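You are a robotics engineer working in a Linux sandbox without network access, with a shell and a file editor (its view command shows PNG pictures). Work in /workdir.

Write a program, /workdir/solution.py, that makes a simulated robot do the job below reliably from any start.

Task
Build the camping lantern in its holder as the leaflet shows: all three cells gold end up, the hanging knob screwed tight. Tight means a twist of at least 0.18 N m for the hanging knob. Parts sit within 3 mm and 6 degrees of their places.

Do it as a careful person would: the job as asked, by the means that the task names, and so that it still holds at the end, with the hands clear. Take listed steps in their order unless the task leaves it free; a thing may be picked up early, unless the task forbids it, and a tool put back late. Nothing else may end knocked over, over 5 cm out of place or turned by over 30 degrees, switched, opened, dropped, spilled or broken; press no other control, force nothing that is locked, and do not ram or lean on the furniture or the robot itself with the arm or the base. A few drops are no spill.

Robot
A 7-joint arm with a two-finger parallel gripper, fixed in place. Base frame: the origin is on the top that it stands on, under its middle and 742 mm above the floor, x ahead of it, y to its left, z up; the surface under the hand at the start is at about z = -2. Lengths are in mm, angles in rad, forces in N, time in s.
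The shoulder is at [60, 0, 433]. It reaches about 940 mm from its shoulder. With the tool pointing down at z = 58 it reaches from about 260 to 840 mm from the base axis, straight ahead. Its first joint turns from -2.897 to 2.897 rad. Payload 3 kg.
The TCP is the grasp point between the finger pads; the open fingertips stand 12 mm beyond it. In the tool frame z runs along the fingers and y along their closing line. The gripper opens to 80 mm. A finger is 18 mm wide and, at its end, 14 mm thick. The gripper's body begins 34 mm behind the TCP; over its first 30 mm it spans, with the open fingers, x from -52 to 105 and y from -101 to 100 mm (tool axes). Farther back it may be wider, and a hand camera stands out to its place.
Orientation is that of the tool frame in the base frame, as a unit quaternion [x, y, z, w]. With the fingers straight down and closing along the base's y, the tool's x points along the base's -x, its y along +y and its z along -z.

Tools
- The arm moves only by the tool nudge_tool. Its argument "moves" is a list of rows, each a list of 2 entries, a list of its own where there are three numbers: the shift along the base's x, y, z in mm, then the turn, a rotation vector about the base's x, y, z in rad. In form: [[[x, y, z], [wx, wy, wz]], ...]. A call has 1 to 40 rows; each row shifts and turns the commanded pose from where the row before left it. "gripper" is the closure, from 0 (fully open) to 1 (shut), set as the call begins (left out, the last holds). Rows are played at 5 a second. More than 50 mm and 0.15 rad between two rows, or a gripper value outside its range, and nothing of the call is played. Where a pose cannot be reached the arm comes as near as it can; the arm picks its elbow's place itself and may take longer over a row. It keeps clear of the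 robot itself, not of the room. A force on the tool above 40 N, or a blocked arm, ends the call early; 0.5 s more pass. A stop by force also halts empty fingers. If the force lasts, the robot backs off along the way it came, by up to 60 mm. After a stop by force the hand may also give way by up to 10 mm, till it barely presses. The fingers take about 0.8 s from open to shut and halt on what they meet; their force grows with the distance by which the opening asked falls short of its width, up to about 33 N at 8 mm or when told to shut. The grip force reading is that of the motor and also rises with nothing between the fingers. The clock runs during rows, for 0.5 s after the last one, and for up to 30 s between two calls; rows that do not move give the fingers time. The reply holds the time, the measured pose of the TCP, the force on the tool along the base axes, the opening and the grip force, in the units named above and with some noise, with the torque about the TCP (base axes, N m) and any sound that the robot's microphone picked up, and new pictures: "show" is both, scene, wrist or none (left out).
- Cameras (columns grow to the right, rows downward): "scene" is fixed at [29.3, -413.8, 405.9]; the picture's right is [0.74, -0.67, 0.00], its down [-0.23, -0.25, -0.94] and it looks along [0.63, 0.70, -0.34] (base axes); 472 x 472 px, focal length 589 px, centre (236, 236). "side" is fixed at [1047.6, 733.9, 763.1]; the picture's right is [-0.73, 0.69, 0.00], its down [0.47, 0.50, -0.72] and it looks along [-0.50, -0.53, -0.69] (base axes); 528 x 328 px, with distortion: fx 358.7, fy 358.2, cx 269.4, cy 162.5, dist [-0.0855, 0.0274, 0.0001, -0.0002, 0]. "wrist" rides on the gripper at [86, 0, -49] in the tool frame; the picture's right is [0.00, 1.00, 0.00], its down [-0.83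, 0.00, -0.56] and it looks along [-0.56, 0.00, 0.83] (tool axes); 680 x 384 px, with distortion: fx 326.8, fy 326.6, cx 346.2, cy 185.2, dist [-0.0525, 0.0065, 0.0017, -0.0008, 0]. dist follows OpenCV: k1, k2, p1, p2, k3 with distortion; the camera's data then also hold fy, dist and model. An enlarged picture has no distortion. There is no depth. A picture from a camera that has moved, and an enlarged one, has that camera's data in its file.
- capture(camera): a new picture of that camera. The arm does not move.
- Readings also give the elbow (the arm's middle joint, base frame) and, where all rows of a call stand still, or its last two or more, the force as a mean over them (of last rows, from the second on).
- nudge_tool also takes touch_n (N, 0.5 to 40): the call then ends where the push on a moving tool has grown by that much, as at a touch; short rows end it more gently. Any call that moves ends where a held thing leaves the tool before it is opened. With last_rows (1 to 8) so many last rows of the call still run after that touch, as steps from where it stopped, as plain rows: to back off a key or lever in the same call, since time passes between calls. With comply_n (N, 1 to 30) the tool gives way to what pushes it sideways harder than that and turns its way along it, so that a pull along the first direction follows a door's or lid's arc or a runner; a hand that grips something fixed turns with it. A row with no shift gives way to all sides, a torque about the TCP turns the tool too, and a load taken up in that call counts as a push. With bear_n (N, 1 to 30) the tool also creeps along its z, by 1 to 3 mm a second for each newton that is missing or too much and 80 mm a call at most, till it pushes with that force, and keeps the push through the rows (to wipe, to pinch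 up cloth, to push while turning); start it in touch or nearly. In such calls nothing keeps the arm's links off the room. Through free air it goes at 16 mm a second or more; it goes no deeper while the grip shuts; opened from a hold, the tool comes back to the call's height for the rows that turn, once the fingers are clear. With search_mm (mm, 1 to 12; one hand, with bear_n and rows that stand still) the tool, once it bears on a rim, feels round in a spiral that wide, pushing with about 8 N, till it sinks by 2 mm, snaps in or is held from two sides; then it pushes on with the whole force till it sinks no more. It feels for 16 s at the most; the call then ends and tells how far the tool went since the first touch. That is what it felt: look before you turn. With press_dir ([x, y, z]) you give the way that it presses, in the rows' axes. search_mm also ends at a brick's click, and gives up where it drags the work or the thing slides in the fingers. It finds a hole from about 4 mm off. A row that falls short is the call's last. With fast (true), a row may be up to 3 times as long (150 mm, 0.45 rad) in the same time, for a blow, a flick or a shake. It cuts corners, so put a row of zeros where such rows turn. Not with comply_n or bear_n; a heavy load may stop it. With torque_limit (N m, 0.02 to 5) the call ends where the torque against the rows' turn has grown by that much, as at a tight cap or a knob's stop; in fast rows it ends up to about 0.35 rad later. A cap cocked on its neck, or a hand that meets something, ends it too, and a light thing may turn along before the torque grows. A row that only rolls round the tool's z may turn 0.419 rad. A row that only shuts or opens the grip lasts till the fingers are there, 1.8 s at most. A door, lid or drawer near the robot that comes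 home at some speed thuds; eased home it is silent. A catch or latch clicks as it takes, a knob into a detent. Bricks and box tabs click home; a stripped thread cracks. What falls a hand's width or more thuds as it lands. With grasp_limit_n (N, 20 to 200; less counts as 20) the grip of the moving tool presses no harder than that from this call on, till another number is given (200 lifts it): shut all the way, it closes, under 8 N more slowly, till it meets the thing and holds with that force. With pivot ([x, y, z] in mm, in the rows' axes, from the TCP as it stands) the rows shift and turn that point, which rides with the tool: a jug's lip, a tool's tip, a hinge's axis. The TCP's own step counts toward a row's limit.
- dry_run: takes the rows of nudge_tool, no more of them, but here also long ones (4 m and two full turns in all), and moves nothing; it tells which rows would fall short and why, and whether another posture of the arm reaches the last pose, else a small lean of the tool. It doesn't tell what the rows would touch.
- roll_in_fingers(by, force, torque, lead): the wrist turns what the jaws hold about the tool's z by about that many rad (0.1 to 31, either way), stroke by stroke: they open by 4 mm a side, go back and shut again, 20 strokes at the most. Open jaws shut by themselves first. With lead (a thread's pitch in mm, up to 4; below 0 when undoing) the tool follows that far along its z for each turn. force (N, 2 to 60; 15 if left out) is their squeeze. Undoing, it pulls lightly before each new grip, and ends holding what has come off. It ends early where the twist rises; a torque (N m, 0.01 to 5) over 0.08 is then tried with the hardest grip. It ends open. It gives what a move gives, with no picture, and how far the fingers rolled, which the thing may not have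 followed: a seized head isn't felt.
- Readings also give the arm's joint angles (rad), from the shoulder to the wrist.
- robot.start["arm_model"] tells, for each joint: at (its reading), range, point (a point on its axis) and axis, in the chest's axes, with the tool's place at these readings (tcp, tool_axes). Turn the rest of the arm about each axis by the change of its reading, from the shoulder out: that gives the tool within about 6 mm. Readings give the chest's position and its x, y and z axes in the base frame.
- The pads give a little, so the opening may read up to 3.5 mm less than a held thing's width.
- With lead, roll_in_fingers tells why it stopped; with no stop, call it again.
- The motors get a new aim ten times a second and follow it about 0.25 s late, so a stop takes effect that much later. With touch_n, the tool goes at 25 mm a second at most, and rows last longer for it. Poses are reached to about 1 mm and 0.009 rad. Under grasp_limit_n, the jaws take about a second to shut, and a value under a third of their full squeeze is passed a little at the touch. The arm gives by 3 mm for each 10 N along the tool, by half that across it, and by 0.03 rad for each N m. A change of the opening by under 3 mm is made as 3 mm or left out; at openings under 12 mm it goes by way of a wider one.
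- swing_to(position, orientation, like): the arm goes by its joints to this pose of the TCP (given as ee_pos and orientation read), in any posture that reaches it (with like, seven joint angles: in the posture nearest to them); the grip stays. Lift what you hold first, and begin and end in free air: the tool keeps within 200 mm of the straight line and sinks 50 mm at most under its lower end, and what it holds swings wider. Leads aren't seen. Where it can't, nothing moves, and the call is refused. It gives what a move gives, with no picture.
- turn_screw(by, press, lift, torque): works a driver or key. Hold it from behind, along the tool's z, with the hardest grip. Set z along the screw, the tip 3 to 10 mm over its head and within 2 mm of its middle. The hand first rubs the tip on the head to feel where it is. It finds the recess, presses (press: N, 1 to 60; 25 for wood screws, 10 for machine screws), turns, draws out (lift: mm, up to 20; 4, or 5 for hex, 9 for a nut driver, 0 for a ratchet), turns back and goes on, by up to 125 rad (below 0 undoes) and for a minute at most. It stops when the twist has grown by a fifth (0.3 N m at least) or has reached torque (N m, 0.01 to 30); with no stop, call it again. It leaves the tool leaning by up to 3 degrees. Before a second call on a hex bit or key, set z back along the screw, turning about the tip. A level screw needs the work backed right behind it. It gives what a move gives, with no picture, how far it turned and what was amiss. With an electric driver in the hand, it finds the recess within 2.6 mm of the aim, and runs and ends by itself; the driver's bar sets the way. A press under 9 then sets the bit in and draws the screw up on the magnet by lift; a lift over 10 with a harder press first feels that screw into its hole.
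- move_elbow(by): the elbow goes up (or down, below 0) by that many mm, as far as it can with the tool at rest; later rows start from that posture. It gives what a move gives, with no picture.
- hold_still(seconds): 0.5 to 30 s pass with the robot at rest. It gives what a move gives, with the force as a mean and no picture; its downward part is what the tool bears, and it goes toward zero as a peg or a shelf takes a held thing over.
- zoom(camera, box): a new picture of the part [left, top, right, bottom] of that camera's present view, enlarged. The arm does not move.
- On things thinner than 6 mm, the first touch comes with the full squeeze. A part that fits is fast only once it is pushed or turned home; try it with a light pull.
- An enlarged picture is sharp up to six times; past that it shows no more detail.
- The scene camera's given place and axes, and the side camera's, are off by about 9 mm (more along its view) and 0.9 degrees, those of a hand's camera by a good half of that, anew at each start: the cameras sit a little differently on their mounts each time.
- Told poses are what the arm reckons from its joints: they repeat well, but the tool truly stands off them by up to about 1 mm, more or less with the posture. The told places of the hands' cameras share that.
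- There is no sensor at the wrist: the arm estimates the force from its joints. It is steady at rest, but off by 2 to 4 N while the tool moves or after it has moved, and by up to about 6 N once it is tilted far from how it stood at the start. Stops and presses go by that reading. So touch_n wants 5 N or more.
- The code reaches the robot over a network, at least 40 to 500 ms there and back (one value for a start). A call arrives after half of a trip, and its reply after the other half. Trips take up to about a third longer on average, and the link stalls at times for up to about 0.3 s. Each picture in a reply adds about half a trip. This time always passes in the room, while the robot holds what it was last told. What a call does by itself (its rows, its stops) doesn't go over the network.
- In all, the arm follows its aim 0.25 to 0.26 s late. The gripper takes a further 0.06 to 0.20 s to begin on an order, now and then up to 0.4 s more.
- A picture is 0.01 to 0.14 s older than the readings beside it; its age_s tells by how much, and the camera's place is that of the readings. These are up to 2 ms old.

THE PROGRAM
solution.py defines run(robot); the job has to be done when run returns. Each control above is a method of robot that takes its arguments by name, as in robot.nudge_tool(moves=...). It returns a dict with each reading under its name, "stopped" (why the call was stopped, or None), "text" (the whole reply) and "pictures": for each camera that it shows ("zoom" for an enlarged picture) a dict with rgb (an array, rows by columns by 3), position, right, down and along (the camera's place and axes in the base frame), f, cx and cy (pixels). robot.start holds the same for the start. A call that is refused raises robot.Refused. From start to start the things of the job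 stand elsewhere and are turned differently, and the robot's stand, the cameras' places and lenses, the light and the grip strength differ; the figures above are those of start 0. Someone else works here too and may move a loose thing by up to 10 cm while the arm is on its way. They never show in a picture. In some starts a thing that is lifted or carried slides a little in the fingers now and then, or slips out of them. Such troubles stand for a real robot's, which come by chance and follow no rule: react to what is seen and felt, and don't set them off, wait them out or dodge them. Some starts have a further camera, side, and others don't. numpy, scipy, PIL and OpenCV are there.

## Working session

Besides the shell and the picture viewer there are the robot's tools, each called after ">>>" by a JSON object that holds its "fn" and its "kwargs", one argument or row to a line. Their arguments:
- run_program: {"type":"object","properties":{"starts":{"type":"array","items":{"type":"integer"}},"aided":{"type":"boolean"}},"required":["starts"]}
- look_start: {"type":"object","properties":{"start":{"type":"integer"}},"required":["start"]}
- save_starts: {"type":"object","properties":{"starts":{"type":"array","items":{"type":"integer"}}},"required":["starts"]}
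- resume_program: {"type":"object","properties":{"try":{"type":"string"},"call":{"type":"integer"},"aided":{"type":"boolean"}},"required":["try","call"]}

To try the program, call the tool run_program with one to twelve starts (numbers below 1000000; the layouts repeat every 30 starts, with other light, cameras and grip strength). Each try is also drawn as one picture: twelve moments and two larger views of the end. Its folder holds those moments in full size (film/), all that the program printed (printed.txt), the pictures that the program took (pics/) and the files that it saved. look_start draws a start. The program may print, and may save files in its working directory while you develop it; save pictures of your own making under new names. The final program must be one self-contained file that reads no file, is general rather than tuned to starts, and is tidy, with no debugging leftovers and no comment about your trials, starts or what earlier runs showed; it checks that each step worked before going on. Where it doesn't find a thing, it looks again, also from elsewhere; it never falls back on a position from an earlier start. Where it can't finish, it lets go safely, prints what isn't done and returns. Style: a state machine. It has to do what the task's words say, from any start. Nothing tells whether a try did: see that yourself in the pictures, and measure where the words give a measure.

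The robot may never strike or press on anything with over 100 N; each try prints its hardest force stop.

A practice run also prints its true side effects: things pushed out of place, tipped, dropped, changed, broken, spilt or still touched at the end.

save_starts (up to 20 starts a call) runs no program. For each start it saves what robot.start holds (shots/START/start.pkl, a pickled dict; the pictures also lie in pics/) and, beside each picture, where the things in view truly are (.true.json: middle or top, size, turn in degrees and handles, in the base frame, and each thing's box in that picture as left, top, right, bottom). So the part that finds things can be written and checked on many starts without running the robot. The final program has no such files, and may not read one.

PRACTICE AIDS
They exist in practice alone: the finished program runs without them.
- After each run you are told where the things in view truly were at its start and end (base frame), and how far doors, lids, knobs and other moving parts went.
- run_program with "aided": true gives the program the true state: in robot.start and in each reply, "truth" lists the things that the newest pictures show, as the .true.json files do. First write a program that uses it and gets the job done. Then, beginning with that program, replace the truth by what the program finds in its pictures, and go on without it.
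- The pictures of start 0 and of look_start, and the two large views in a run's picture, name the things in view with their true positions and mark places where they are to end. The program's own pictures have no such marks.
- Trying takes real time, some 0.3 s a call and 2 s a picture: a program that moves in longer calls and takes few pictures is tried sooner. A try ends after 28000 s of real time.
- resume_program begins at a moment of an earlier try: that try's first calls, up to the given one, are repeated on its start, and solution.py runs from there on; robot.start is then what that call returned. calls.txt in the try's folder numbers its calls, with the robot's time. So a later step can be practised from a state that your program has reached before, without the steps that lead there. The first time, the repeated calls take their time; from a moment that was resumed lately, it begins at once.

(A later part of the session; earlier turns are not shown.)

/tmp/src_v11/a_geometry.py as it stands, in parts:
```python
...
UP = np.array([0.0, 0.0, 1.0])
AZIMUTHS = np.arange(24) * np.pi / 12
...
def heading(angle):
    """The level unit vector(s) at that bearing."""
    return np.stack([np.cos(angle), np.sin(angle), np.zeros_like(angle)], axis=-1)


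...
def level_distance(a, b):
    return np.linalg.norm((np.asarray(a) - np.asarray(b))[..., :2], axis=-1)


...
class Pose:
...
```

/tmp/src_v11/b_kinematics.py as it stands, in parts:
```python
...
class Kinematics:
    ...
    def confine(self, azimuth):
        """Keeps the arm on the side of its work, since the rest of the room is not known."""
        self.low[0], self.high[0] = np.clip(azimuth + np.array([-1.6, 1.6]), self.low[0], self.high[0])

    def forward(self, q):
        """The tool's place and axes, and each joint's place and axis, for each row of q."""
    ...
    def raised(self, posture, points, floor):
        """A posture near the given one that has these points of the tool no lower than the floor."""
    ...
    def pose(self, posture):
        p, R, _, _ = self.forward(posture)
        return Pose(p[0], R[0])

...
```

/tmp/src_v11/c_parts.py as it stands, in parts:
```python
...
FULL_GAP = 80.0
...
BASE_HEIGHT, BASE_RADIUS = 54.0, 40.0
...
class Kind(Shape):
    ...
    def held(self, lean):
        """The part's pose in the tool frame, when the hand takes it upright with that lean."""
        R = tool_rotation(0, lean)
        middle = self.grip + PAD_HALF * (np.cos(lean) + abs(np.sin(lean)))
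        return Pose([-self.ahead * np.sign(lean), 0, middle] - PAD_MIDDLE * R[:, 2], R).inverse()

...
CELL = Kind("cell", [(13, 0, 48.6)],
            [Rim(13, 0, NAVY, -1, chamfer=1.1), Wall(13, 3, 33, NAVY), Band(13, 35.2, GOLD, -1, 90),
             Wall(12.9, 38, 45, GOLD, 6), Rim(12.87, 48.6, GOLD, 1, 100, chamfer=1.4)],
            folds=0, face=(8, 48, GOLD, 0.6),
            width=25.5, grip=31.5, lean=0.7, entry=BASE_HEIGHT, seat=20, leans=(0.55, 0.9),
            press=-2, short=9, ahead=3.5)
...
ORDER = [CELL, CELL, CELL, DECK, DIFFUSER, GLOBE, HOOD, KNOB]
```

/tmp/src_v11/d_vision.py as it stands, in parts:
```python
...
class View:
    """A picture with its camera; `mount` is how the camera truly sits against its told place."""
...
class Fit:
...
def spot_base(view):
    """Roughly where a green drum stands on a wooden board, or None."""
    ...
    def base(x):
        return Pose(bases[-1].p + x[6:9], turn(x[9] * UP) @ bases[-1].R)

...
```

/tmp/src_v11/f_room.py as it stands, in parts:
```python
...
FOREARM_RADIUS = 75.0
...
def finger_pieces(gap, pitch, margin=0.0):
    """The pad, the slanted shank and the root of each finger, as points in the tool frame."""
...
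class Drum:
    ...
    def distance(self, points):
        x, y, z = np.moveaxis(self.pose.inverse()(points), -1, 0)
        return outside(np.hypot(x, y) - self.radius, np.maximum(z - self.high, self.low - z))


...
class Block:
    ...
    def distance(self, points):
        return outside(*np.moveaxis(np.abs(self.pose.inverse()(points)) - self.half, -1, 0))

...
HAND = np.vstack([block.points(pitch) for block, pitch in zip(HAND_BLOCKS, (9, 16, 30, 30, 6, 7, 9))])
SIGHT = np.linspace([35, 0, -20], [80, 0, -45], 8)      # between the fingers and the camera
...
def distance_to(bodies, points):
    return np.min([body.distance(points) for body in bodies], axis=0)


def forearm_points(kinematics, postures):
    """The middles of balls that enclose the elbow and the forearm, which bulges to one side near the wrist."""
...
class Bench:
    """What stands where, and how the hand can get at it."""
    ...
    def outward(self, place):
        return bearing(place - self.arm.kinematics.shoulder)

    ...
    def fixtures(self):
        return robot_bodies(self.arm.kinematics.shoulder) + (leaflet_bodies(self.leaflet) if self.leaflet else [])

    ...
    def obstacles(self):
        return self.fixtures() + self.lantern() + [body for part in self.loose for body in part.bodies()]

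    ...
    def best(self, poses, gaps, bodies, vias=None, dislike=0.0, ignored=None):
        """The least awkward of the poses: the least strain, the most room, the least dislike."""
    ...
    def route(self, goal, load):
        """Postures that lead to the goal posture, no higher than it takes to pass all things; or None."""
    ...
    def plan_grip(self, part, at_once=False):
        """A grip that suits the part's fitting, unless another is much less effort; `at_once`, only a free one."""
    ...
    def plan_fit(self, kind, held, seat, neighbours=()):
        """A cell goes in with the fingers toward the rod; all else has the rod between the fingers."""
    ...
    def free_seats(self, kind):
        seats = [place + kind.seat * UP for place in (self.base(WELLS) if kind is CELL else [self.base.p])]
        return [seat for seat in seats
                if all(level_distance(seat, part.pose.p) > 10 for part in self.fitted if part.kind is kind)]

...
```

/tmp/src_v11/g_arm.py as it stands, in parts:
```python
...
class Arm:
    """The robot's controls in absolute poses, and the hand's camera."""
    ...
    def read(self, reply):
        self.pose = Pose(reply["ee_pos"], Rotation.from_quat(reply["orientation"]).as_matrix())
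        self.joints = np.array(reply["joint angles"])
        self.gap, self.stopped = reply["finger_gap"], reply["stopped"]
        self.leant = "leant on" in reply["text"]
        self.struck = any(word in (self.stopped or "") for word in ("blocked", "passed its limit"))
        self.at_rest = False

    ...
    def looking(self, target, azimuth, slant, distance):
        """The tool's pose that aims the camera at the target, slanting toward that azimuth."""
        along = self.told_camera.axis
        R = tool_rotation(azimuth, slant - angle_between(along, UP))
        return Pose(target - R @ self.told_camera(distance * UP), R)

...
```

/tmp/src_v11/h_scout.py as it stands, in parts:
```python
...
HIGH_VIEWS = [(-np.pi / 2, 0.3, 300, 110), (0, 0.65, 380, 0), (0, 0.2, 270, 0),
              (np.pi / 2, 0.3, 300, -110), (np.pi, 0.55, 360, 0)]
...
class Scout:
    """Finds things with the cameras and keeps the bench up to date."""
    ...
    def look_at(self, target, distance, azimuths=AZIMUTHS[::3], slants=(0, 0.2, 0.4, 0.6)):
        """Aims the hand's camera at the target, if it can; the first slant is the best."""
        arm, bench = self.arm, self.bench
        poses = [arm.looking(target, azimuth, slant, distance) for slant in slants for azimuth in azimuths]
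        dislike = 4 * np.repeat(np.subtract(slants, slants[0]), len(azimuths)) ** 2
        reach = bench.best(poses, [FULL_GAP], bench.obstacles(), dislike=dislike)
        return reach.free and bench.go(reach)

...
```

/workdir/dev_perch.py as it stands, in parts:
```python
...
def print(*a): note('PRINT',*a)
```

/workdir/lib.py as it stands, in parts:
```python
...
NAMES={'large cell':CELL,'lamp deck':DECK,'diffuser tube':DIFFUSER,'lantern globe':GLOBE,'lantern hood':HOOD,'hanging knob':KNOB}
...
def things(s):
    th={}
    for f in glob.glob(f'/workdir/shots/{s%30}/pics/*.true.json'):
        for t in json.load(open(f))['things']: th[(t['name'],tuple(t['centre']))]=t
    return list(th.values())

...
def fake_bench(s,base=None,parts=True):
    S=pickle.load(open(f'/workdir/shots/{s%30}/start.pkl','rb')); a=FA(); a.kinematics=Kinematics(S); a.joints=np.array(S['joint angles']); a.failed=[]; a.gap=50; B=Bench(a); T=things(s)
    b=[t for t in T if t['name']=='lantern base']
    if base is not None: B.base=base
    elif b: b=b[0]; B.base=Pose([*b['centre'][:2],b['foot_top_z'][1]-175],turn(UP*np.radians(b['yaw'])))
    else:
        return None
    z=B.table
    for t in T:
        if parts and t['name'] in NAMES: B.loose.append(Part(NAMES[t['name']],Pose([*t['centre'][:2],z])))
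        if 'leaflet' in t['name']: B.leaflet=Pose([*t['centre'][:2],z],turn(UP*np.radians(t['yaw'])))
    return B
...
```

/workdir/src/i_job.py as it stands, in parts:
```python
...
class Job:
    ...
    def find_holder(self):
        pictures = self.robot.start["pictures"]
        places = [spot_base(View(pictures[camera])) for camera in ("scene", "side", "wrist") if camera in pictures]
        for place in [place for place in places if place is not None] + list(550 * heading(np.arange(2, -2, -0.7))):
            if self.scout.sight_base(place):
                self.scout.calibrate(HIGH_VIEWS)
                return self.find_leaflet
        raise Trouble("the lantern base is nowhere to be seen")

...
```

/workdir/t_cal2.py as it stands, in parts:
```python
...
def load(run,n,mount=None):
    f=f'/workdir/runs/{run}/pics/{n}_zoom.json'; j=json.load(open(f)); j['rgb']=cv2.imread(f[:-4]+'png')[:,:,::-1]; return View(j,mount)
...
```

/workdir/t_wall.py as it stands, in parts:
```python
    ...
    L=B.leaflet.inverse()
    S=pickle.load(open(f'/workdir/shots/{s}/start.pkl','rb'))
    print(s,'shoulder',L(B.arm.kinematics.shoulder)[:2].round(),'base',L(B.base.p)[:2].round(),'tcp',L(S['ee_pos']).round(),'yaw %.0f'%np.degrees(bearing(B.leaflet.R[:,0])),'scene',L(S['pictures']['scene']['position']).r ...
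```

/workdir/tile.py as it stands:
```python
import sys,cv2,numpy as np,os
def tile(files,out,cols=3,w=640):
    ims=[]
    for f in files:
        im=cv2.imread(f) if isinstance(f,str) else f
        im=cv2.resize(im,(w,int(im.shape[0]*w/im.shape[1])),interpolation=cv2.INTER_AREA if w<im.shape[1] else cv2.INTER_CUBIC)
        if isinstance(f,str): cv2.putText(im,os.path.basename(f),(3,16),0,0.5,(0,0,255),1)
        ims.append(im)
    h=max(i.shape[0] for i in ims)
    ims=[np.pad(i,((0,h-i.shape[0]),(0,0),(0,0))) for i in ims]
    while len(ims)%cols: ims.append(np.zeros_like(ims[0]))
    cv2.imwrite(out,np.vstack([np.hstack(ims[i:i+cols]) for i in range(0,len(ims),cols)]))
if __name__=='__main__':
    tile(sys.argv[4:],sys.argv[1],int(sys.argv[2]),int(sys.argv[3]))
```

```bash
cd /workdir; cat > t_first.py <<'EOF'
exec(open('lib.py').read())
def note(*a): print(*a)
def show(*a): pass
class FR:
    class Refused(Exception): pass
for s in map(int,sys.argv[1:]):
    r=FR(); r.start=pickle.load(open(f'shots/{s}/start.pkl','rb'))
    arm=Arm(r); B=Bench(arm)
    print(s,'joints',arm.joints,'pose',arm.pose.p)
    P=r.start['pictures']
    places=[spot_base(View(P[c])) for c in ("scene","side","wrist") if c in P]
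    print(places)
    for place in [p for p in places if p is not None][:1]:
        slants=(0,0.2,0.4,0.6); az=AZIMUTHS[::3]
        poses=[arm.looking(place,a,sl,430) for sl in slants for a in az]
        dislike = 4 * np.repeat(np.subtract(slants, slants[0]), len(az)) ** 2
        reach=B.best(poses,[FULL_GAP],B.obstacles(),dislike=dislike)
        print('reach',reach.cost,reach.posture)
        if reach.free: print('route',B.route(reach.posture,()))
EOF
python3 t_first.py 159 9; ls runs/056_start159; cat runs/056_start159/calls.txt
```

```text
159 joints [ 1.24 -0.09  0.62  2.71  0.1   0.51  1.77] pose [-49.8 391.  252.3]
[array([185., 575.,   0.]), array([160., 555.,   0.]), array([175., 525.,   0.])]
reach 0.12092034386281673 [1.11 0.39 0.03 1.78 0.55 1.29 0.89]
  route [] -12.078549649847233
route None
9 joints [ 1.15 -0.2   0.04  2.68  0.01  0.66  1.18] pose [212.4 377.2 298.6]
[array([205., 480.,   0.]), array([180., 545.,   0.]), array([200., 540.,   0.])]
reach 0.06777757482828807 [1.15 0.41 0.01 1.71 0.2  1.58 0.32]
  route [280] 99.67010546162618
route [array([ 1.15, -0.2 ,  0.04,  2.68,  0.01,  0.66,  1.18]), array([1.15, 0.41, 0.01, 1.71, 0.2 , 1.58, 0.32]), array([1.15, 0.41, 0.01, 1.71, 0.2 , 1.58, 0.32])]
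film
film.png
pics
printed.txt
solution.pycat: runs/056_start159/calls.txt: No such file or directory
```

View /workdir/shots/159/pics/000_side.png

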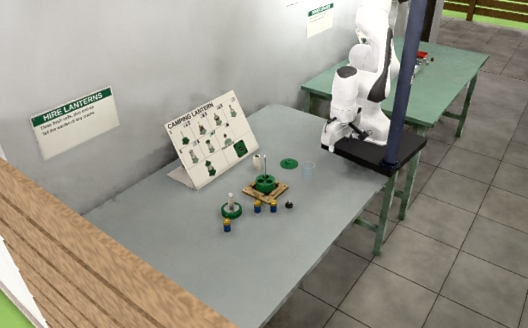

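```bash
cd /workdir; cat > t_first2.py <<'EOF'
exec(open('lib.py').read())
def note(*a): print(*a)
def show(*a): pass
class FR:
    class Refused(Exception): pass
for s in map(int,sys.argv[1:]):
    r=FR(); r.start=pickle.load(open(f'shots/{s}/start.pkl','rb'))
    arm=Arm(r); B=Bench(arm); self=B
    P=r.start['pictures']
    place=spot_base(View(P['scene']))
    slants=(0,0.2,0.4,0.6); az=AZIMUTHS[::3]
    poses=[arm.looking(place,a,sl,430) for sl in slants for a in az]
    dislike = 4 * np.repeat(np.subtract(slants, slants[0]), len(az)) ** 2
    reach=B.best(poses,[FULL_GAP],B.obstacles(),dislike=dislike)
    goal=reach.posture; load=()
    kinematics, start = self.arm.kinematics, self.arm.joints
    points = np.vstack([HAND[::3], SIGHT, *finger_pieces(self.arm.gap, 10), *load])
    bodies, routes = self.obstacles() + [Drum(Pose(np.zeros(3)), 5000, -500, self.table + 55)], []
    for floor in [280,238,110]:
        first, last = (kinematics.raised(posture, points, self.table + floor) for posture in (start, goal))
        print(floor,start,first,last, kinematics.pose(first).p)
        stations = np.linspace(first, last, int(np.abs(last - first).max() / 1.2) + 2)
        stations = [kinematics.raised(posture, points, self.table + floor) for posture in stations] + [goal]
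        postures = np.vstack([np.linspace(a, b, 12) for a, b in zip([start] + stations, stations)])
        places, turns, _, _ = kinematics.forward(postures)
        hands = points @ turns.transpose(0, 2, 1) + places[:, None]
        for i,b in enumerate(bodies):
            d=b.distance(forearm_points(kinematics, postures))-FOREARM_RADIUS
            print(i,'links',d.min(axis=1)[:24:2].round(), d.argmin(axis=1)[:24:2])
            print(i,'hand',b.distance(hands).min(axis=1)[:24:2].round())
    print(r.start['elbow'], kinematics.shoulder)
EOF
python3 t_first2.py 159; ls shots | sort -n | tr '\n' ' '
```

```text
280 [ 1.24 -0.09  0.62  2.71  0.1   0.51  1.77] [ 1.26 -0.22  0.61  2.68  0.2   0.65  1.7 ] [1.11 0.39 0.03 1.78 0.55 1.29 0.89] [-49.04 391.31 292.03]
0 links [292. 299. 306. 313. 321. 328. 332. 369. 401. 428. 446. 465.] [11 11 11 11 11 11 11  7  7  7  7  7]
0 hand [185. 191. 196. 202. 208. 214. 216. 260. 300. 334. 354. 371.]
1 links [103. 102. 102. 101. 101. 100. 100. 134. 133. 128. 126. 126.] [4 4 4 4 4 4 4 3 0 0 0 1]
1 hand [228. 228. 228. 228. 228. 228. 228. 270. 312. 352. 385. 417.]
2 links [  1.  -1.  -3.  -6.  -8. -11. -12.  43.  80.  90. 110. 139.] [9 9 9 9 9 9 9 8 1 1 1 1]
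2 hand [107. 107. 108. 108. 108. 107. 107. 169. 233. 301. 369. 435.]
3 links [329. 336. 344. 351. 358. 365. 369. 390. 405. 413. 416. 415.] [11 11 11 11 11 11 11  7  7  7  7  7]
3 hand [186. 193. 200. 207. 214. 221. 225. 239. 250. 259. 265. 270.]
238 [ 1.24 -0.09  0.62  2.71  0.1   0.51  1.77] [ 1.24 -0.09  0.62  2.71  0.1   0.51  1.77] [1.11 0.39 0.03 1.78 0.55 1.29 0.89] [-49.04 391.31 252.6 ]
0 links [292. 292. 292. 292. 292. 292. 292. 333. 371. 404. 431. 460.] [11 11 11 11 11 11 11  7  7  7  7  7]
0 hand [185. 185. 185. 185. 185. 185. 185. 233. 277. 314. 340. 366.]
1 links [103. 103. 103. 103. 103. 103. 103. 133. 129. 127. 126. 126.] [4 4 4 4 4 4 4 1 0 0 0 1]
1 hand [228. 228. 228. 228. 228. 228. 228. 272. 314. 353. 387. 417.]
2 links [  1.   1.   1.   1.   1.   1.   1.  60.  80.  94. 115. 141.] [9 9 9 9 9 9 9 8 1 1 1 1]
2 hand [107. 107. 107. 107. 107. 107. 107. 173. 239. 306. 372. 437.]
3 links [329. 329. 329. 329. 329. 329. 329. 351. 369. 384. 397. 408.] [11 11 11 11 11 11 11  7  7  7  7  7]
3 hand [186. 186. 186. 186. 186. 186. 186. 199. 213. 227. 243. 261.]
110 [ 1.24 -0.09  0.62  2.71  0.1   0.51  1.77] [ 1.24 -0.09  0.62  2.71  0.1   0.51  1.77] [1.11 0.39 0.03 1.78 0.55 1.29 0.89] [-49.04 391.31 252.6 ]
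0 links [292. 292. 292. 292. 292. 292. 292. 333. 371. 404. 431. 460.] [11 11 11 11 11 11 11  7  7  7  7  7]
0 hand [185. 185. 185. 185. 185. 185. 185. 233. 277. 314. 340. 366.]
1 links [103. 103. 103. 103. 103. 103. 103. 133. 129. 127. 126. 126.] [4 4 4 4 4 4 4 1 0 0 0 1]
1 hand [228. 228. 228. 228. 228. 228. 228. 272. 314. 353. 387. 417.]
2 links [  1.   1.   1.   1.   1.   1.   1.  60.  80.  94. 115. 141.] [9 9 9 9 9 9 9 8 1 1 1 1]
2 hand [107. 107. 107. 107. 107. 107. 107. 173. 239. 306. 372. 437.]
3 links [329. 329. 329. 329. 329. 329. 329. 351. 369. 384. 397. 408.] [11 11 11 11 11 11 11  7  7  7  7  7]
3 hand [186. 186. 186. 186. 186. 186. 186. 199. 213. 227. 243. 261.]
[27.0, 52.1, 754.1] [ 60.2    0.01 433.  ]
0 1 2 3 4 5 6 7 8 9 10 11 12 13 14 15 16 17 18 19 20 21 22 23 24 25 26 27 28 29 159 160 161 
```

>>> {"fn": "save_starts", "kwargs": {
  "starts": [1000,1001,1002,1003,1004,1005,1006,1007,1008,1009,1010,1011,1012,1013,1014,1015,1016,1017,1018,1019]
}}

```text
shots/1000: start.pkl, pics/000_scene.true.json, pics/000_wrist.true.json, pics/000_side.true.json
shots/1001: start.pkl, pics/000_scene.true.json, pics/000_wrist.true.json, pics/000_side.true.json
shots/1002: start.pkl, pics/000_scene.true.json, pics/000_wrist.true.json, pics/000_side.true.json
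shots/1003: start.pkl, pics/000_scene.true.json, pics/000_wrist.true.json, pics/000_side.true.json
shots/1004: start.pkl, pics/000_scene.true.json, pics/000_wrist.true.json, pics/000_side.true.json
shots/1005: start.pkl, pics/000_scene.true.json, pics/000_wrist.true.json, pics/000_side.true.json
shots/1006: start.pkl, pics/000_scene.true.json, pics/000_wrist.true.json, pics/000_side.true.json
shots/1007: start.pkl, pics/000_scene.true.json, pics/000_wrist.true.json, pics/000_side.true.json
shots/1008: start.pkl, pics/000_scene.true.json, pics/000_wrist.true.json, pics/000_side.true.json
shots/1009: start.pkl, pics/000_scene.true.json, pics/000_wrist.true.json, pics/000_side.true.json
shots/1010: start.pkl, pics/000_scene.true.json, pics/000_wrist.true.json, pics/000_side.true.json
shots/1011: start.pkl, pics/000_scene.true.json, pics/000_wrist.true.json, pics/000_side.true.json
shots/1012: start.pkl, pics/000_scene.true.json, pics/000_wrist.true.json, pics/000_side.true.json
shots/1013: start.pkl, pics/000_scene.true.json, pics/000_wrist.true.json, pics/000_side.true.json
shots/1014: start.pkl, pics/000_scene.true.json, pics/000_wrist.true.json, pics/000_side.true.json
shots/1015: start.pkl, pics/000_scene.true.json, pics/000_wrist.true.json, pics/000_side.true.json
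shots/1016: start.pkl, pics/000_scene.true.json, pics/000_wrist.true.json, pics/000_side.true.json
shots/1017: start.pkl, pics/000_scene.true.json, pics/000_wrist.true.json, pics/000_side.true.json
shots/1018: start.pkl, pics/000_scene.true.json, pics/000_wrist.true.json, pics/000_side.true.json
shots/1019: start.pkl, pics/000_scene.true.json, pics/000_wrist.true.json, pics/000_side.true.json
```

>>> {"fn": "save_starts", "kwargs": {
  "starts": [1020,1021,1022,1023,1024,1025,1026,1027,1028,1029,1030,1031,1032,1033,1034,1035,1036,1037,1038,1039]
}}

```text
shots/1020: start.pkl, pics/000_scene.true.json, pics/000_wrist.true.json, pics/000_side.true.json
shots/1021: start.pkl, pics/000_scene.true.json, pics/000_wrist.true.json, pics/000_side.true.json
shots/1022: start.pkl, pics/000_scene.true.json, pics/000_wrist.true.json, pics/000_side.true.json
shots/1023: start.pkl, pics/000_scene.true.json, pics/000_wrist.true.json, pics/000_side.true.json
shots/1024: start.pkl, pics/000_scene.true.json, pics/000_wrist.true.json, pics/000_side.true.json
shots/1025: start.pkl, pics/000_scene.true.json, pics/000_wrist.true.json, pics/000_side.true.json
shots/1026: start.pkl, pics/000_scene.true.json, pics/000_wrist.true.json, pics/000_side.true.json
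shots/1027: start.pkl, pics/000_scene.true.json, pics/000_wrist.true.json, pics/000_side.true.json
shots/1028: start.pkl, pics/000_scene.true.json, pics/000_wrist.true.json, pics/000_side.true.json
shots/1029: start.pkl, pics/000_scene.true.json, pics/000_wrist.true.json, pics/000_side.true.json
shots/1030: start.pkl, pics/000_scene.true.json, pics/000_wrist.true.json, pics/000_side.true.json
shots/1031: start.pkl, pics/000_scene.true.json, pics/000_wrist.true.json, pics/000_side.true.json
shots/1032: start.pkl, pics/000_scene.true.json, pics/000_wrist.true.json, pics/000_side.true.json
shots/1033: start.pkl, pics/000_scene.true.json, pics/000_wrist.true.json, pics/000_side.true.json
shots/1034: start.pkl, pics/000_scene.true.json, pics/000_wrist.true.json, pics/000_side.true.json
shots/1035: start.pkl, pics/000_scene.true.json, pics/000_wrist.true.json, pics/000_side.true.json
shots/1036: start.pkl, pics/000_scene.true.json, pics/000_wrist.true.json, pics/000_side.true.json
shots/1037: start.pkl, pics/000_scene.true.json, pics/000_wrist.true.json, pics/000_side.true.json
shots/1038: start.pkl, pics/000_scene.true.json, pics/000_wrist.true.json, pics/000_side.true.json
shots/1039: start.pkl, pics/000_scene.true.json, pics/000_wrist.true.json, pics/000_side.true.json
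```

>>> {"fn": "save_starts", "kwargs": {
  "starts": [1040,1041,1042,1043,1044,1045,1046,1047,1048,1049,1050,1051,1052,1053,1054,1055,1056,1057,1058,1059]
}}

```text
shots/1040: start.pkl, pics/000_scene.true.json, pics/000_wrist.true.json, pics/000_side.true.json
shots/1041: start.pkl, pics/000_scene.true.json, pics/000_wrist.true.json, pics/000_side.true.json
shots/1042: start.pkl, pics/000_scene.true.json, pics/000_wrist.true.json, pics/000_side.true.json
shots/1043: start.pkl, pics/000_scene.true.json, pics/000_wrist.true.json, pics/000_side.true.json
shots/1044: start.pkl, pics/000_scene.true.json, pics/000_wrist.true.json, pics/000_side.true.json
shots/1045: start.pkl, pics/000_scene.true.json, pics/000_wrist.true.json, pics/000_side.true.json
shots/1046: start.pkl, pics/000_scene.true.json, pics/000_wrist.true.json, pics/000_side.true.json
shots/1047: start.pkl, pics/000_scene.true.json, pics/000_wrist.true.json, pics/000_side.true.json
shots/1048: start.pkl, pics/000_scene.true.json, pics/000_wrist.true.json, pics/000_side.true.json
shots/1049: start.pkl, pics/000_scene.true.json, pics/000_wrist.true.json, pics/000_side.true.json
shots/1050: start.pkl, pics/000_scene.true.json, pics/000_wrist.true.json, pics/000_side.true.json
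shots/1051: start.pkl, pics/000_scene.true.json, pics/000_wrist.true.json, pics/000_side.true.json
shots/1052: start.pkl, pics/000_scene.true.json, pics/000_wrist.true.json, pics/000_side.true.json
shots/1053: start.pkl, pics/000_scene.true.json, pics/000_wrist.true.json, pics/000_side.true.json
shots/1054: start.pkl, pics/000_scene.true.json, pics/000_wrist.true.json, pics/000_side.true.json
shots/1055: start.pkl, pics/000_scene.true.json, pics/000_wrist.true.json, pics/000_side.true.json
shots/1056: start.pkl, pics/000_scene.true.json, pics/000_wrist.true.json, pics/000_side.true.json
shots/1057: start.pkl, pics/000_scene.true.json, pics/000_wrist.true.json, pics/000_side.true.json
shots/1058: start.pkl, pics/000_scene.true.json, pics/000_wrist.true.json, pics/000_side.true.json
shots/1059: start.pkl, pics/000_scene.true.json, pics/000_wrist.true.json, pics/000_side.true.json
```

>>> {"fn": "save_starts", "kwargs": {
  "starts": [1060,1061,1062,1063,1064,1065,1066,1067,1068,1069,1070,1071,1072,1073,1074,1075,1076,1077,1078,1079]
}}

```text
shots/1060: start.pkl, pics/000_scene.true.json, pics/000_wrist.true.json, pics/000_side.true.json
shots/1061: start.pkl, pics/000_scene.true.json, pics/000_wrist.true.json, pics/000_side.true.json
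shots/1062: start.pkl, pics/000_scene.true.json, pics/000_wrist.true.json, pics/000_side.true.json
shots/1063: start.pkl, pics/000_scene.true.json, pics/000_wrist.true.json, pics/000_side.true.json
shots/1064: start.pkl, pics/000_scene.true.json, pics/000_wrist.true.json, pics/000_side.true.json
shots/1065: start.pkl, pics/000_scene.true.json, pics/000_wrist.true.json, pics/000_side.true.json
shots/1066: start.pkl, pics/000_scene.true.json, pics/000_wrist.true.json, pics/000_side.true.json
shots/1067: start.pkl, pics/000_scene.true.json, pics/000_wrist.true.json, pics/000_side.true.json
shots/1068: start.pkl, pics/000_scene.true.json, pics/000_wrist.true.json, pics/000_side.true.json
shots/1069: start.pkl, pics/000_scene.true.json, pics/000_wrist.true.json, pics/000_side.true.json
shots/1070: start.pkl, pics/000_scene.true.json, pics/000_wrist.true.json, pics/000_side.true.json
shots/1071: start.pkl, pics/000_scene.true.json, pics/000_wrist.true.json, pics/000_side.true.json
shots/1072: start.pkl, pics/000_scene.true.json, pics/000_wrist.true.json, pics/000_side.true.json
shots/1073: start.pkl, pics/000_scene.true.json, pics/000_wrist.true.json, pics/000_side.true.json
shots/1074: start.pkl, pics/000_scene.true.json, pics/000_wrist.true.json, pics/000_side.true.json
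shots/1075: start.pkl, pics/000_scene.true.json, pics/000_wrist.true.json, pics/000_side.true.json
shots/1076: start.pkl, pics/000_scene.true.json, pics/000_wrist.true.json, pics/000_side.true.json
shots/1077: start.pkl, pics/000_scene.true.json, pics/000_wrist.true.json, pics/000_side.true.json
shots/1078: start.pkl, pics/000_scene.true.json, pics/000_wrist.true.json, pics/000_side.true.json
shots/1079: start.pkl, pics/000_scene.true.json, pics/000_wrist.true.json, pics/000_side.true.json
```

>>> {"fn": "save_starts", "kwargs": {
  "starts": [1080,1081,1082,1083,1084,1085,1086,1087,1088,1089,1090,1091,1092,1093,1094,1095,1096,1097,1098,1099]
}}

```text
shots/1080: start.pkl, pics/000_scene.true.json, pics/000_wrist.true.json, pics/000_side.true.json
shots/1081: start.pkl, pics/000_scene.true.json, pics/000_wrist.true.json, pics/000_side.true.json
shots/1082: start.pkl, pics/000_scene.true.json, pics/000_wrist.true.json, pics/000_side.true.json
shots/1083: start.pkl, pics/000_scene.true.json, pics/000_wrist.true.json, pics/000_side.true.json
shots/1084: start.pkl, pics/000_scene.true.json, pics/000_wrist.true.json, pics/000_side.true.json
shots/1085: start.pkl, pics/000_scene.true.json, pics/000_wrist.true.json, pics/000_side.true.json
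shots/1086: start.pkl, pics/000_scene.true.json, pics/000_wrist.true.json, pics/000_side.true.json
shots/1087: start.pkl, pics/000_scene.true.json, pics/000_wrist.true.json, pics/000_side.true.json
shots/1088: start.pkl, pics/000_scene.true.json, pics/000_wrist.true.json, pics/000_side.true.json
shots/1089: start.pkl, pics/000_scene.true.json, pics/000_wrist.true.json, pics/000_side.true.json
shots/1090: start.pkl, pics/000_scene.true.json, pics/000_wrist.true.json, pics/000_side.true.json
shots/1091: start.pkl, pics/000_scene.true.json, pics/000_wrist.true.json, pics/000_side.true.json
shots/1092: start.pkl, pics/000_scene.true.json, pics/000_wrist.true.json, pics/000_side.true.json
shots/1093: start.pkl, pics/000_scene.true.json, pics/000_wrist.true.json, pics/000_side.true.json
shots/1094: start.pkl, pics/000_scene.true.json, pics/000_wrist.true.json, pics/000_side.true.json
shots/1095: start.pkl, pics/000_scene.true.json, pics/000_wrist.true.json, pics/000_side.true.json
shots/1096: start.pkl, pics/000_scene.true.json, pics/000_wrist.true.json, pics/000_side.true.json
shots/1097: start.pkl, pics/000_scene.true.json, pics/000_wrist.true.json, pics/000_side.true.json
shots/1098: start.pkl, pics/000_scene.true.json, pics/000_wrist.true.json, pics/000_side.true.json
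shots/1099: start.pkl, pics/000_scene.true.json, pics/000_wrist.true.json, pics/000_side.true.json
```

```bash
cd /workdir; cat src/c_parts.py; cat t_plan.py; nproc; cat runs/056_start161/printed.txt; cat runs/056_start160/printed.txt
```

```text
# ---------------------------------------------------------------- the parts

# Colour keys: weights of red, green and blue that fall by about 1 across an edge, going outward.
GREEN = np.array([-1, 1, 0]) / 25
NAVY = np.array([-1, -0.6, 0.6]) / 55
GOLD = np.array([1, 0, -1]) / 70
IVORY = np.array([1.15, 0.15, -0.85]) / 16
GLASS = np.array([-1, 0.2, 0.95]) / 7
DARK = -np.ones(3) / 150
SHADE = -np.ones(3) / 60

FULL_GAP = 80.0
PAD_MIDDLE, PAD_HALF = 3.0, 9.0     # a pad's middle beyond the TCP, and half its side
BASE_HEIGHT, BASE_RADIUS = 54.0, 40.0
WELL_RADIUS, WELL_OFFSET = 13.55, 21.0
ROD_HEIGHT, ROD_RADIUS = 175.0, 3.0
KNOB_LOBES = (16.7, 4.4, 16)                # a cylinder round them: radius, low, high
HOLDER = [(70, 70, 13), (57, 57, 24)]       # half widths and height of its board and of its fences


@dataclass
class Rim:
    """A circular edge: where a wall's upper `end` (+1) or lower end (-1) is outlined, or a hole (0)."""
    radius: float
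    z: float
    key: np.ndarray
    end: int = 0
    count: int = 72
    centre: tuple = (0.0, 0.0, 0.0)
    lobes: int = 0
    swell: float = 0.0
    chamfer: float = 0.0

    def trace(self, eye):
        angle = np.arange(self.count) * 2 * np.pi / self.count
        out = heading(angle)
        radius = self.radius + self.swell * np.cos(self.lobes * angle)
        slope = -self.swell * self.lobes * np.sin(self.lobes * angle) / self.radius
        points = self.centre + radius[:, None] * out + self.z * UP
        along = unit(np.cross(UP, out) + slope[:, None] * out)
        facing, over = ((eye - points) * out).sum(axis=1), eye[2] - self.z
        inner = (facing + self.end * over) * facing > 0
        points -= self.chamfer * np.where(inner[:, None], out, self.end * UP)
        keep = self.shows(facing, over)
        return points[keep], along[keep], out[keep] + self.end * UP

    def shows(self, facing, over):
        return self.end * facing * over <= 0


class Band(Rim):
    """A line round a wall, where the wall faces the eye."""

    def shows(self, facing, over):
        return facing >= 0


@dataclass
class Wall:
    """The two silhouette lines of a cylinder."""
    radius: float
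    low: float
    high: float
    key: np.ndarray
    count: int = 16

    def trace(self, eye):
        distance = np.hypot(eye[0], eye[1])
        if distance < self.radius + 0.12 * abs(eye[2]):
            return (np.zeros((0, 3)),) * 3
        out = heading(bearing(eye) + np.repeat([1, -1], self.count) * np.arccos(self.radius / distance))
        z = np.tile(np.linspace(self.low, self.high, self.count), 2)
        return self.radius * out + z[:, None] * UP, np.tile(UP, (len(z), 1)), out


@dataclass(eq=False)
class Shape:
    """A thing as upright cylinders (radius, low, high) and the edges that show in a picture."""
    name: str
    solids: list
    edges: list
    folds: int          # how often its outline repeats round its axis; 0 for a round thing

    @property
    def radius(self):
        return max(solid[0] for solid in self.solids)

    @property
    def height(self):
        return max(solid[2] for solid in self.solids)

    def hulls(self, margin):
        """For each of the cylinders, points that enclose it."""
        return [np.vstack([(radius + margin) * heading(AZIMUTHS) + z * UP for z in (low - margin, high + margin)])
                for radius, low, high in self.solids]

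    def outline(self, eye):
        """Points, tangents, outward directions and colour keys, as seen from `eye`."""
        traces = [edge.trace(eye) for edge in self.edges]
        points, along, out = (np.vstack(column) for column in zip(*traces))
        keys = np.repeat([edge.key for edge in self.edges], [len(trace[0]) for trace in traces], axis=0)
        seen = ~hidden(points, eye, self.solids)
        if self is KNOB:    # black before black makes no edge, and the lobes hide most of the boss under them
            seen &= ~hidden(points, 2 * points - eye, self.solids)
            seen &= ~hidden(points, eye, [KNOB_LOBES]) | (points[:, 2] > KNOB_LOBES[1])
        return points[seen], along[seen], out[seen], keys[seen]


@dataclass(eq=False)
class Kind(Shape):
    """A kind of loose part; its origin is the middle of its underside."""
    face: tuple         # a circle on it (radius, height), a colour key and the least level of that
    width: float        # between the pads
    grip: float         # how far down the fingers come, as a height on the part
    lean: float         # of the hand, when it fits the part
    entry: float        # height of the underside over the table when it meets its guide
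    seat: float         # the same, when it is home
    falls: tuple = (np.pi / 2,)     # the tilts at which it comes to lie
    leans: tuple = (-0.8, 1.35)     # the least and the most that the hand may lean to fit it
    press: float = 5.0  # how far under its seat the hand aims it
    short: float = 1.8  # how far over its seat the hand may leave it
    ahead: float = 0.0  # how far its axis lies ahead of the pads' middle

    def held(self, lean):
        """The part's pose in the tool frame, when the hand takes it upright with that lean."""
        R = tool_rotation(0, lean)
        middle = self.grip + PAD_HALF * (np.cos(lean) + abs(np.sin(lean)))
        return Pose([-self.ahead * np.sign(lean), 0, middle] - PAD_MIDDLE * R[:, 2], R).inverse()

    def lying(self, place, azimuth, tilt):
        """Its pose with its middle over the place, tipped toward the azimuth."""
        R = turn(azimuth * UP) @ turn([0, tilt, 0])
        hulls = self.hulls(0)[:2] if self is KNOB else self.hulls(0)    # the knob's ring may lie flat
        lowest = (np.vstack(hulls) @ R[2]).min()
        return Pose(place - self.height / 2 * R[:, 2] * [1, 1, 0] - lowest * UP, R)


def hidden(points, eye, solids, slack=0.9):
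    """Which of the points have one of the upright cylinders between them and the eye."""
    ray = eye - points
    rise = np.where(np.abs(ray[:, 2]) < 1e-6, 1e-6, ray[:, 2])
    nearest = -(points * ray)[:, :2].sum(axis=1) / np.maximum((ray[:, :2] ** 2).sum(axis=1), 1e-9)
    blocked = np.zeros(len(points), bool)
    for radius, low, high in solids:
        ends = np.sort((np.array([[low + slack], [high - slack]]) - points[:, 2]) / rise, axis=0)
        first, last = np.clip(ends, 0, 1)
        closest = points + np.clip(nearest, first, last)[:, None] * ray
        blocked |= (last > first) & (np.hypot(closest[:, 0], closest[:, 1]) < radius - slack)
    return blocked


WELLS = WELL_OFFSET * heading(AZIMUTHS[2::8])

BASE = Shape("lantern base", [(BASE_RADIUS, 0, BASE_HEIGHT), (ROD_RADIUS + 1.5, 0, ROD_HEIGHT)],
             [Rim(BASE_RADIUS, BASE_HEIGHT, GREEN, 1, 120), Band(BASE_RADIUS, BASE_HEIGHT, -SHADE, -1, 60)]
             + [Rim(WELL_RADIUS, BASE_HEIGHT, SHADE, 0, 48, well) for well in WELLS], folds=3)

CELL = Kind("cell", [(13, 0, 48.6)],
            [Rim(13, 0, NAVY, -1, chamfer=1.1), Wall(13, 3, 33, NAVY), Band(13, 35.2, GOLD, -1, 90),
             Wall(12.9, 38, 45, GOLD, 6), Rim(12.87, 48.6, GOLD, 1, 100, chamfer=1.4)],
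            folds=0, face=(8, 48, GOLD, 0.6),
            width=25.5, grip=31.5, lean=0.7, entry=BASE_HEIGHT, seat=20, leans=(0.55, 0.9),
            press=-2, short=9, ahead=3.5)
CELL_HEAD = replace(CELL, edges=[edge for edge in CELL.edges if edge.key is GOLD])     # what shows over a well
DECK = Kind("lamp deck", [(40, 0, 21), (34, 0, 26), (10.4, 0, 90.1)],
            [Rim(39.9, 0.3, GREEN, -1, 120), Rim(40, 20.9, GREEN, 1, 120),
             Rim(10.5, 87.6, -SHADE, 1, 40), Rim(3.7, 90.1, DARK, 0, 24)],
            folds=0, face=(22, 22, -GREEN, -0.5),
            width=20.5, grip=77.5, lean=0, entry=ROD_HEIGHT, seat=BASE_HEIGHT, falls=(np.pi / 2, 1.98),
            leans=(-0.8, 0.8))
DIFFUSER = Kind("diffuser tube", [(15, 0, 66.8)],
                [Rim(14.85, 0.5, IVORY, -1), Wall(15, 4, 62, IVORY, 24), Rim(14.9, 66.4, IVORY, 1),
                 Rim(11.15, 65.7, SHADE, 0, 48)],
                folds=0, face=(13, 66.8, -DARK, 1.3),
                width=29.5, grip=56, lean=0, entry=144, seat=76)
GLOBE = Kind("globe", [(29, 0, 70)],
             [Rim(29, 0.3, GLASS, -1, 100), Wall(28.9, 4, 66, GLASS, 24), Rim(28.7, 69.7, GLASS, 1, 100)],
             folds=0, face=(15, 35, -DARK, 1.3),
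             width=58, grip=56, lean=0, entry=82, seat=76)
HOOD = Kind("hood", [(42, 0, 3), (27, 0, 6), (17.3, 0, 20.1)],
            [Rim(41.8, 0.1, GREEN, -1, 120), Rim(41.9, 3, GREEN, 1, 120), Rim(3.7, 20.1, SHADE, 0, 32)],
            folds=0, face=(24, 5, GREEN, 0.6),
            width=34.4, grip=9, lean=0, entry=ROD_HEIGHT, seat=146, falls=())
KNOB = Kind("hanging knob", [(9, 0, 5), (14.7, 5, 16), (9, 16, 34)],
            [Rim(8.9, 0.1, SHADE, -1, 48), Wall(8.9, 1.5, 4, SHADE, 4),
             Rim(15.3, 5.4, SHADE, -1, 100, lobes=10, swell=0.6), Wall(15.75, 7, 13, SHADE, 6),
             Rim(15.35, 14.9, DARK, 1, 100, lobes=10, swell=0.6)],
            folds=10, face=(12, 16, -GREEN, -0.6),
            width=30.5, grip=4, lean=0, entry=ROD_HEIGHT, seat=166, falls=(0.7, np.pi / 2, 2.1),
            leans=(-0.25, 0.25), short=7.5)

ORDER = [CELL, CELL, CELL, DECK, DIFFUSER, GLOBE, HOOD, KNOB]


from lib import *
for s in range(int(sys.argv[1]),int(sys.argv[2])):
    B=fake_bench(s)
    if B is None: continue
    o=f'{s:2d} n{len(B.loose)} b{np.degrees(B.outward(B.base.p)):3.0f} '
    f=lambda r:('%4.1f'%r.cost+'*'*len(r.blockers) if r.cost<99 else '   -')
    for seat in B.free_seats(CELL):
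        r=B.plan_fit(CELL,CELL.held(.7),seat)
        o+='[%4d'%np.degrees(wrap(bearing(B.base.p-seat)-B.outward(seat)))+f(r)+(' %4.1f'%r.posture[6] if r.cost<99 else '')
        B.fitted=[Part(CELL,Pose(w)) for w in B.free_seats(CELL) if np.linalg.norm(w-seat)>1]
        o+='|'+f(B.plan_fit(CELL,CELL.held(.7),seat))+']'; B.fitted=[]
    for p in sorted(B.loose,key=lambda p:ORDER.index(p.kind)):
        if p.kind is not CELL: B.loose=[x for x in B.loose if ORDER.index(x.kind)>=ORDER.index(p.kind)]
        r=B.plan_grip(p)
        if r.effort>4: o+=' '+p.kind.name[-4:]+f(r)
    print(o,flush=True)
2
inspect: the hand cannot get at the hood
inspect: the hand cannot get at the hood
inspect: the hand cannot get at the hood
inspect: the hand cannot get at the hood
Not done: hood, hanging knob
insert: the way down is not free (stopped in row 5: the held thing left the tool; the commanded pose is now the measured one)
verify: the cell is not in its place
carry: a swing ended early (the held thing left the tool; the commanded pose is now the measured one)
inspect: the hand cannot get at the cell
inspect: the hand cannot get at the cell
inspect: the hand cannot get at the cell
inspect: the hand cannot get at the cell
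Not done: cell, lamp deck, diffuser tube, globe, hood, hanging knob
```

```bash
cd /workdir; python3 - <<'EOF'
import re
s=open('lib.py').read()
s=s.replace("shots/{s%30}/pics","shots/{s if os.path.isdir(f'/workdir/shots/{s}') else s%30}/pics".replace("f'/workdir/shots/{s}'",'"/workdir/shots/"+str(s)')).replace("shots/{s%30}/start","shots/{s if os.path.isdir(\"/workdir/shots/\"+str(s)) else s%30}/start")
open('lib.py','w').write(s)
EOF
grep -n "shots" lib.py; cat sub.py
cat > t_stat.py <<'EOF'
exec(open('lib.py').read())
rows=[]
for s in [159,160,161]+list(range(1000,1100)):
    S=pickle.load(open(f'shots/{s}/start.pkl','rb')); T=things(s)
    b=[t for t in T if t['name']=='lantern base']
    P=[t for t in T if t['name'] in NAMES]
    far=max(P,key=lambda t:np.hypot(t['centre'][0]-60,t['centre'][1])); near=min(P,key=lambda t:np.hypot(t['centre'][0]-60,t['centre'][1]))
    rows.append((s,len(P),b and int(np.hypot(b[0]['centre'][0]-60,b[0]['centre'][1])),b and int(np.degrees(np.arctan2(b[0]['centre'][1],b[0]['centre'][0]-60))),int(np.hypot(far['centre'][0]-60,far['centre'][1])),far['name'],int(np.hypot(near['centre'][0]-60,near['centre'][1])),np.round(S['joint angles'],2)))
print(np.bincount([r[1] for r in rows]))
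for k in (2,3,4,6):
    v=sorted([r[k] for r in rows if r[k]!=[]]); print(k,v[:6],v[-10:])
J=np.array([r[7] for r in rows]); print(J.min(0),J.max(0))
for r in sorted(rows,key=lambda r:-r[4])[:6]: print(r)
EOF
python3 t_stat.py
```

```text
17:    for f in glob.glob(f'/workdir/shots/{s if os.path.isdir("/workdir/shots/"+str(s)) else s%30}/pics/*.true.json'):
23:    S=pickle.load(open(f'/workdir/shots/{s if os.path.isdir("/workdir/shots/"+str(s)) else s%30}/start.pkl','rb')); a=FA(); a.kinematics=Kinematics(S); a.joints=np.array(S['joint angles']); a.failed=[]; a.gap=50; B=Bench(a); T=things(s)
def sub(f,a,b):
    f='/workdir/src/'+f if '/' not in f else f
    import glob; f=glob.glob(f+'*')[0]
    s=open(f).read(); assert s.count(a)==1,(f,a,s.count(a)); open(f,'w').write(s.replace(a,b))

def cut(f,a,b,new):
    import glob; f=glob.glob('/workdir/src/'+f+'*')[0]; s=open(f).read(); i=s.index(a); j=s.index(b,i) if b else len(s); open(f,'w').write(s[:i]+new+s[j:])
[  0   0   0   0   0   0   0   0 103]
2 [452, 452, 463, 463, 473, 473] [581, 581, 583, 585, 585, 585, 586, 586, 591, 596]
3 [-82, -77, -24, -24, 14, 14] [72, 74, 76, 76, 76, 76, 79, 79, 84, 84]
4 [703, 703, 703, 727, 727, 727] [838, 840, 840, 840, 841, 841, 841, 848, 857, 893]
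6 [161, 161, 161, 187, 187, 187] [376, 376, 376, 376, 400, 400, 400, 427, 427, 427]
[-1.48 -0.89 -0.99  2.15 -0.9   0.51 -1.49] [2.21 0.16 0.92 2.99 0.32 0.98 2.03]
(1066, 8, 499, -82, 893, 'lamp deck', 275, array([-1.33, -0.04, -0.02,  2.44, -0.  ,  0.75, -1.35]))
(1050, 8, 583, 21, 857, 'lamp deck', 306, array([ 0.41, -0.04,  0.01,  2.57,  0.  ,  0.61,  0.43]))
(161, 8, 519, 57, 848, 'lantern hood', 318, array([ 1.01, -0.32,  0.03,  2.62,  0.01,  0.84,  1.03]))
(1022, 8, [], [], 841, 'lamp deck', 367, array([ 0.82, -0.01,  0.  ,  2.32,  0.  ,  0.83,  0.82]))
(1052, 8, 539, 84, 841, 'lamp deck', 366, array([ 0.86, -0.27,  0.03,  2.59,  0.01,  0.82,  0.89]))
(1082, 8, 539, 84, 841, 'lamp deck', 367, array([ 0.9 , -0.18,  0.05,  2.58,  0.01,  0.74,  0.94]))
```

```bash
cd /workdir; cat > t_all.py <<'EOF'
exec(open('lib.py').read())
def note(*a): pass
def show(*a): pass
class FR:
    class Refused(Exception): pass
class FakeArm(Arm):
    def withdraw(self): pass
    def travel(self,route,goal): self.joints=route[-1]; self.pose=self.aim=goal
f=lambda r:('%.1f'%r.cost+'*'*len(r.blockers) if r.cost<99 else 'INF')
for s in eval(sys.argv[1]):
    r=FR(); r.start=pickle.load(open(f'shots/{s}/start.pkl','rb'))
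    arm=FakeArm(r); T=fake_bench(s)
    if T is None: print(s,'no base truth'); continue
    B=Bench(arm); sc=Scout(arm,B); o=''
    P=r.start['pictures']
    places=[spot_base(View(P[c])) for c in ("scene","side","wrist") if c in P]
    places=[p for p in places if p is not None]
    err=[int(level_distance(p,T.base.p)) for p in places]
    if not err or err[0]>150: o+=f' spot{err}'
    if not sc.look_at(places[0] if places else T.base.p,430): o+=' FIRSTLOOK'
    out=B.outward(T.base.p); arm.kinematics.confine(out); top=T.base.p+BASE_HEIGHT*UP
    n=0
    for azimuth,slant,distance,aside in HIGH_VIEWS:
        n+=sc.look_at(top+aside*heading(out+azimuth+np.pi/2),distance,out+azimuth+np.array([0,-.2,.2]),[slant])
    if n<4: o+=f' calviews{n}'
    B.base,B.leaflet,B.loose=T.base,T.leaflet,T.loose
    for p in sorted(B.loose,key=lambda p:ORDER.index(p.kind)):
        if p.kind is not CELL: B.loose=[x for x in B.loose if ORDER.index(x.kind)>=ORDER.index(p.kind)]
        if level_distance(p.pose.p,arm.kinematics.shoulder)>740 or distance_to(B.fixtures(),p.middle)<110:
            g=B.plan_grip(p)
            if g.cost>8: o+=' '+p.kind.name[-4:]+'@%d='%level_distance(p.pose.p,arm.kinematics.shoulder)+f(g)
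    for seat in B.free_seats(CELL):
        g=B.plan_fit(CELL,CELL.held(.7),seat)
        if g.cost>12: o+=' seat='+f(g)
    if o: print(s,o,flush=True)
EOF
(time python3 t_all.py "[159,161]+list(range(1000,1050))") > /tmp/a1.txt 2>&1 & (python3 t_all.py "range(1050,1100)") > /tmp/a2.txt 2>&1; wait; cat /tmp/a1.txt /tmp/a2.txt
```

```text
159  FIRSTLOOK calviews0
161  hood@848=INF
1006 no base truth
1007 no base truth
1015 no base truth
1017 no base truth
1022 no base truth
1028 no base truth
1032 no base truth
1034 no base truth
1040 no base truth
1043  FIRSTLOOK calviews0
1044 no base truth

real	2m41.994s
user	2m37.104s
sys	0m1.490s
1057 no base truth
1060 no base truth
1066  deck@893=INF
1067 no base truth
1072 no base truth
1074 no base truth
1081 no base truth
1083 no base truth
1084 no base truth
1085 no base truth
1087 no base truth
1088 no base truth
1095 no base truth
```

```bash
cd /workdir; python3 t_first2.py 1043 | cut -c1-150 | head -12; cat t_far2.py; python3 - <<'EOF'
exec(open('lib.py').read())
for s in (1006,1066):
    for t in things(s): print(t['name'],t['centre'],t.get('yaw'),t.get('foot_top_z'))
EOF
```

```text
280 [ 0.98 -0.23  0.92  2.71  0.33  0.6   1.61] [ 1.01 -0.3   0.88  2.7   0.37  0.68  1.57] [0.85 0.32 0.02 1.88 0.45 1.38 0.68] [-46.78 385.12 292.03
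0 links [312. 315. 319. 322. 326. 330. 332. 374. 407. 428. 445. 467.] [11 11 11 11 11 11 11  7  7  7  7  7]
0 hand [196. 199. 202. 205. 208. 212. 213. 260. 298. 321. 332. 348.]
1 links [ 98.  98.  98.  98.  98.  98.  98. 129. 134. 131. 127. 126.] [4 4 4 4 4 4 4 3 1 0 0 0]
1 hand [221. 221. 221. 221. 221. 221. 221. 260. 296. 324. 352. 381.]
2 links [-23. -25. -27. -29. -30. -32. -33.  35.  82. 100. 131. 170.] [8 8 8 8 8 8 8 8 1 1 1 1]
2 hand [103. 103. 103. 103. 103. 103. 103. 172. 245. 324. 404. 469.]
3 links [349. 352. 356. 360. 363. 367. 369. 398. 418. 428. 429. 424.] [11 11 11 11 11 11 11  7  7  7  7  7]
3 hand [205. 208. 212. 216. 219. 223. 225. 247. 264. 274. 277. 274.]
238 [ 0.98 -0.23  0.92  2.71  0.33  0.6   1.61] [ 0.98 -0.23  0.92  2.71  0.33  0.6   1.61] [0.85 0.32 0.02 1.88 0.45 1.38 0.68] [-46.78 385.12 271.79
0 links [312. 312. 312. 312. 312. 312. 312. 355. 391. 415. 437. 464.] [11 11 11 11 11 11 11  7  7  7  7  7]
0 hand [196. 196. 196. 196. 196. 196. 196. 245. 285. 310. 324. 345.]
exec(open('lib.py').read())
B=fake_bench(12,parts=False); print(B.base.p, B.arm.kinematics.low, B.arm.kinematics.high)
for kind in dict.fromkeys(ORDER):
  for r in (900,935,970,1000):
    part=Part(kind,Pose([*(r*heading(0.1))[:2],B.table])); B.loose=[part]; out=[]
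    for lean in (0.2,0.45,0.6,0.75,0.9,1.05,-0.2,-0.45,-0.6,-0.75,-0.9):
        poses=[part.pose.spun(s)@kind.held(lean).inverse() for s in AZIMUTHS]
        poses=[p for p in poses if p.axis@heading(0.1)>0.8*abs(np.sin(lean))]
        room=distance_to(part.bodies(),np.array([p(HAND) for p in poses])).min(axis=1)
        R=B.best(poses,[opening(kind.width),kind.width],B.lantern()+B.fixtures(),[p.shifted(LIFT*UP) for p in poses],np.where(room>3,0,np.inf),part)
        if R.cost<np.inf: out.append(f'{lean}:{R.cost:.0f}')
    print(kind.name,r,*out,flush=True)
large cell [560.0, 242.0, 24.0] -57.0 [-1.0, 49.0]
large cell [674.0, 258.0, 24.0] 50.0 [-1.0, 49.0]
large cell [651.0, 82.0, 24.0] 161.0 [-1.0, 49.0]
lamp deck [893.0, 22.0, 45.0] 150.0 [-1.0, 90.0]
diffuser tube [288.0, 149.0, 33.0] 155.0 [-1.0, 66.0]
lantern globe [533.0, -5.0, 34.0] -105.0 [-1.0, 69.0]
lantern hood [334.0, 23.0, 9.0] -167.0 [-1.0, 19.0]
hanging knob [214.0, 234.0, 16.0] -74.0 [-1.0, 33.0]
lantern leaflet [505.0, -200.0, 132.0] -172.0 [-1.0, 265.0]
large cell [241.0, -560.0, 18.0] -147.0 [-7.0, 43.0]
large cell [258.0, -674.0, 18.0] -40.0 [-7.0, 43.0]
large cell [82.0, -651.0, 18.0] 71.0 [-7.0, 43.0]
lamp deck [22.0, -893.0, 38.0] 60.0 [-7.0, 84.0]
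diffuser tube [149.0, -288.0, 27.0] 65.0 [-7.0, 60.0]
lantern globe [-5.0, -533.0, 28.0] 165.0 [-7.0, 63.0]
lantern hood [23.0, -334.0, 3.0] 103.0 [-7.0, 13.0]
hanging knob [234.0, -214.0, 10.0] -164.0 [-7.0, 27.0]
lantern base [124.0, -495.0, 87.0] 90.0 [5.0, 168.0]
lantern leaflet [-200.0, -505.0, 126.0] 98.0 [-7.0, 259.0]
```

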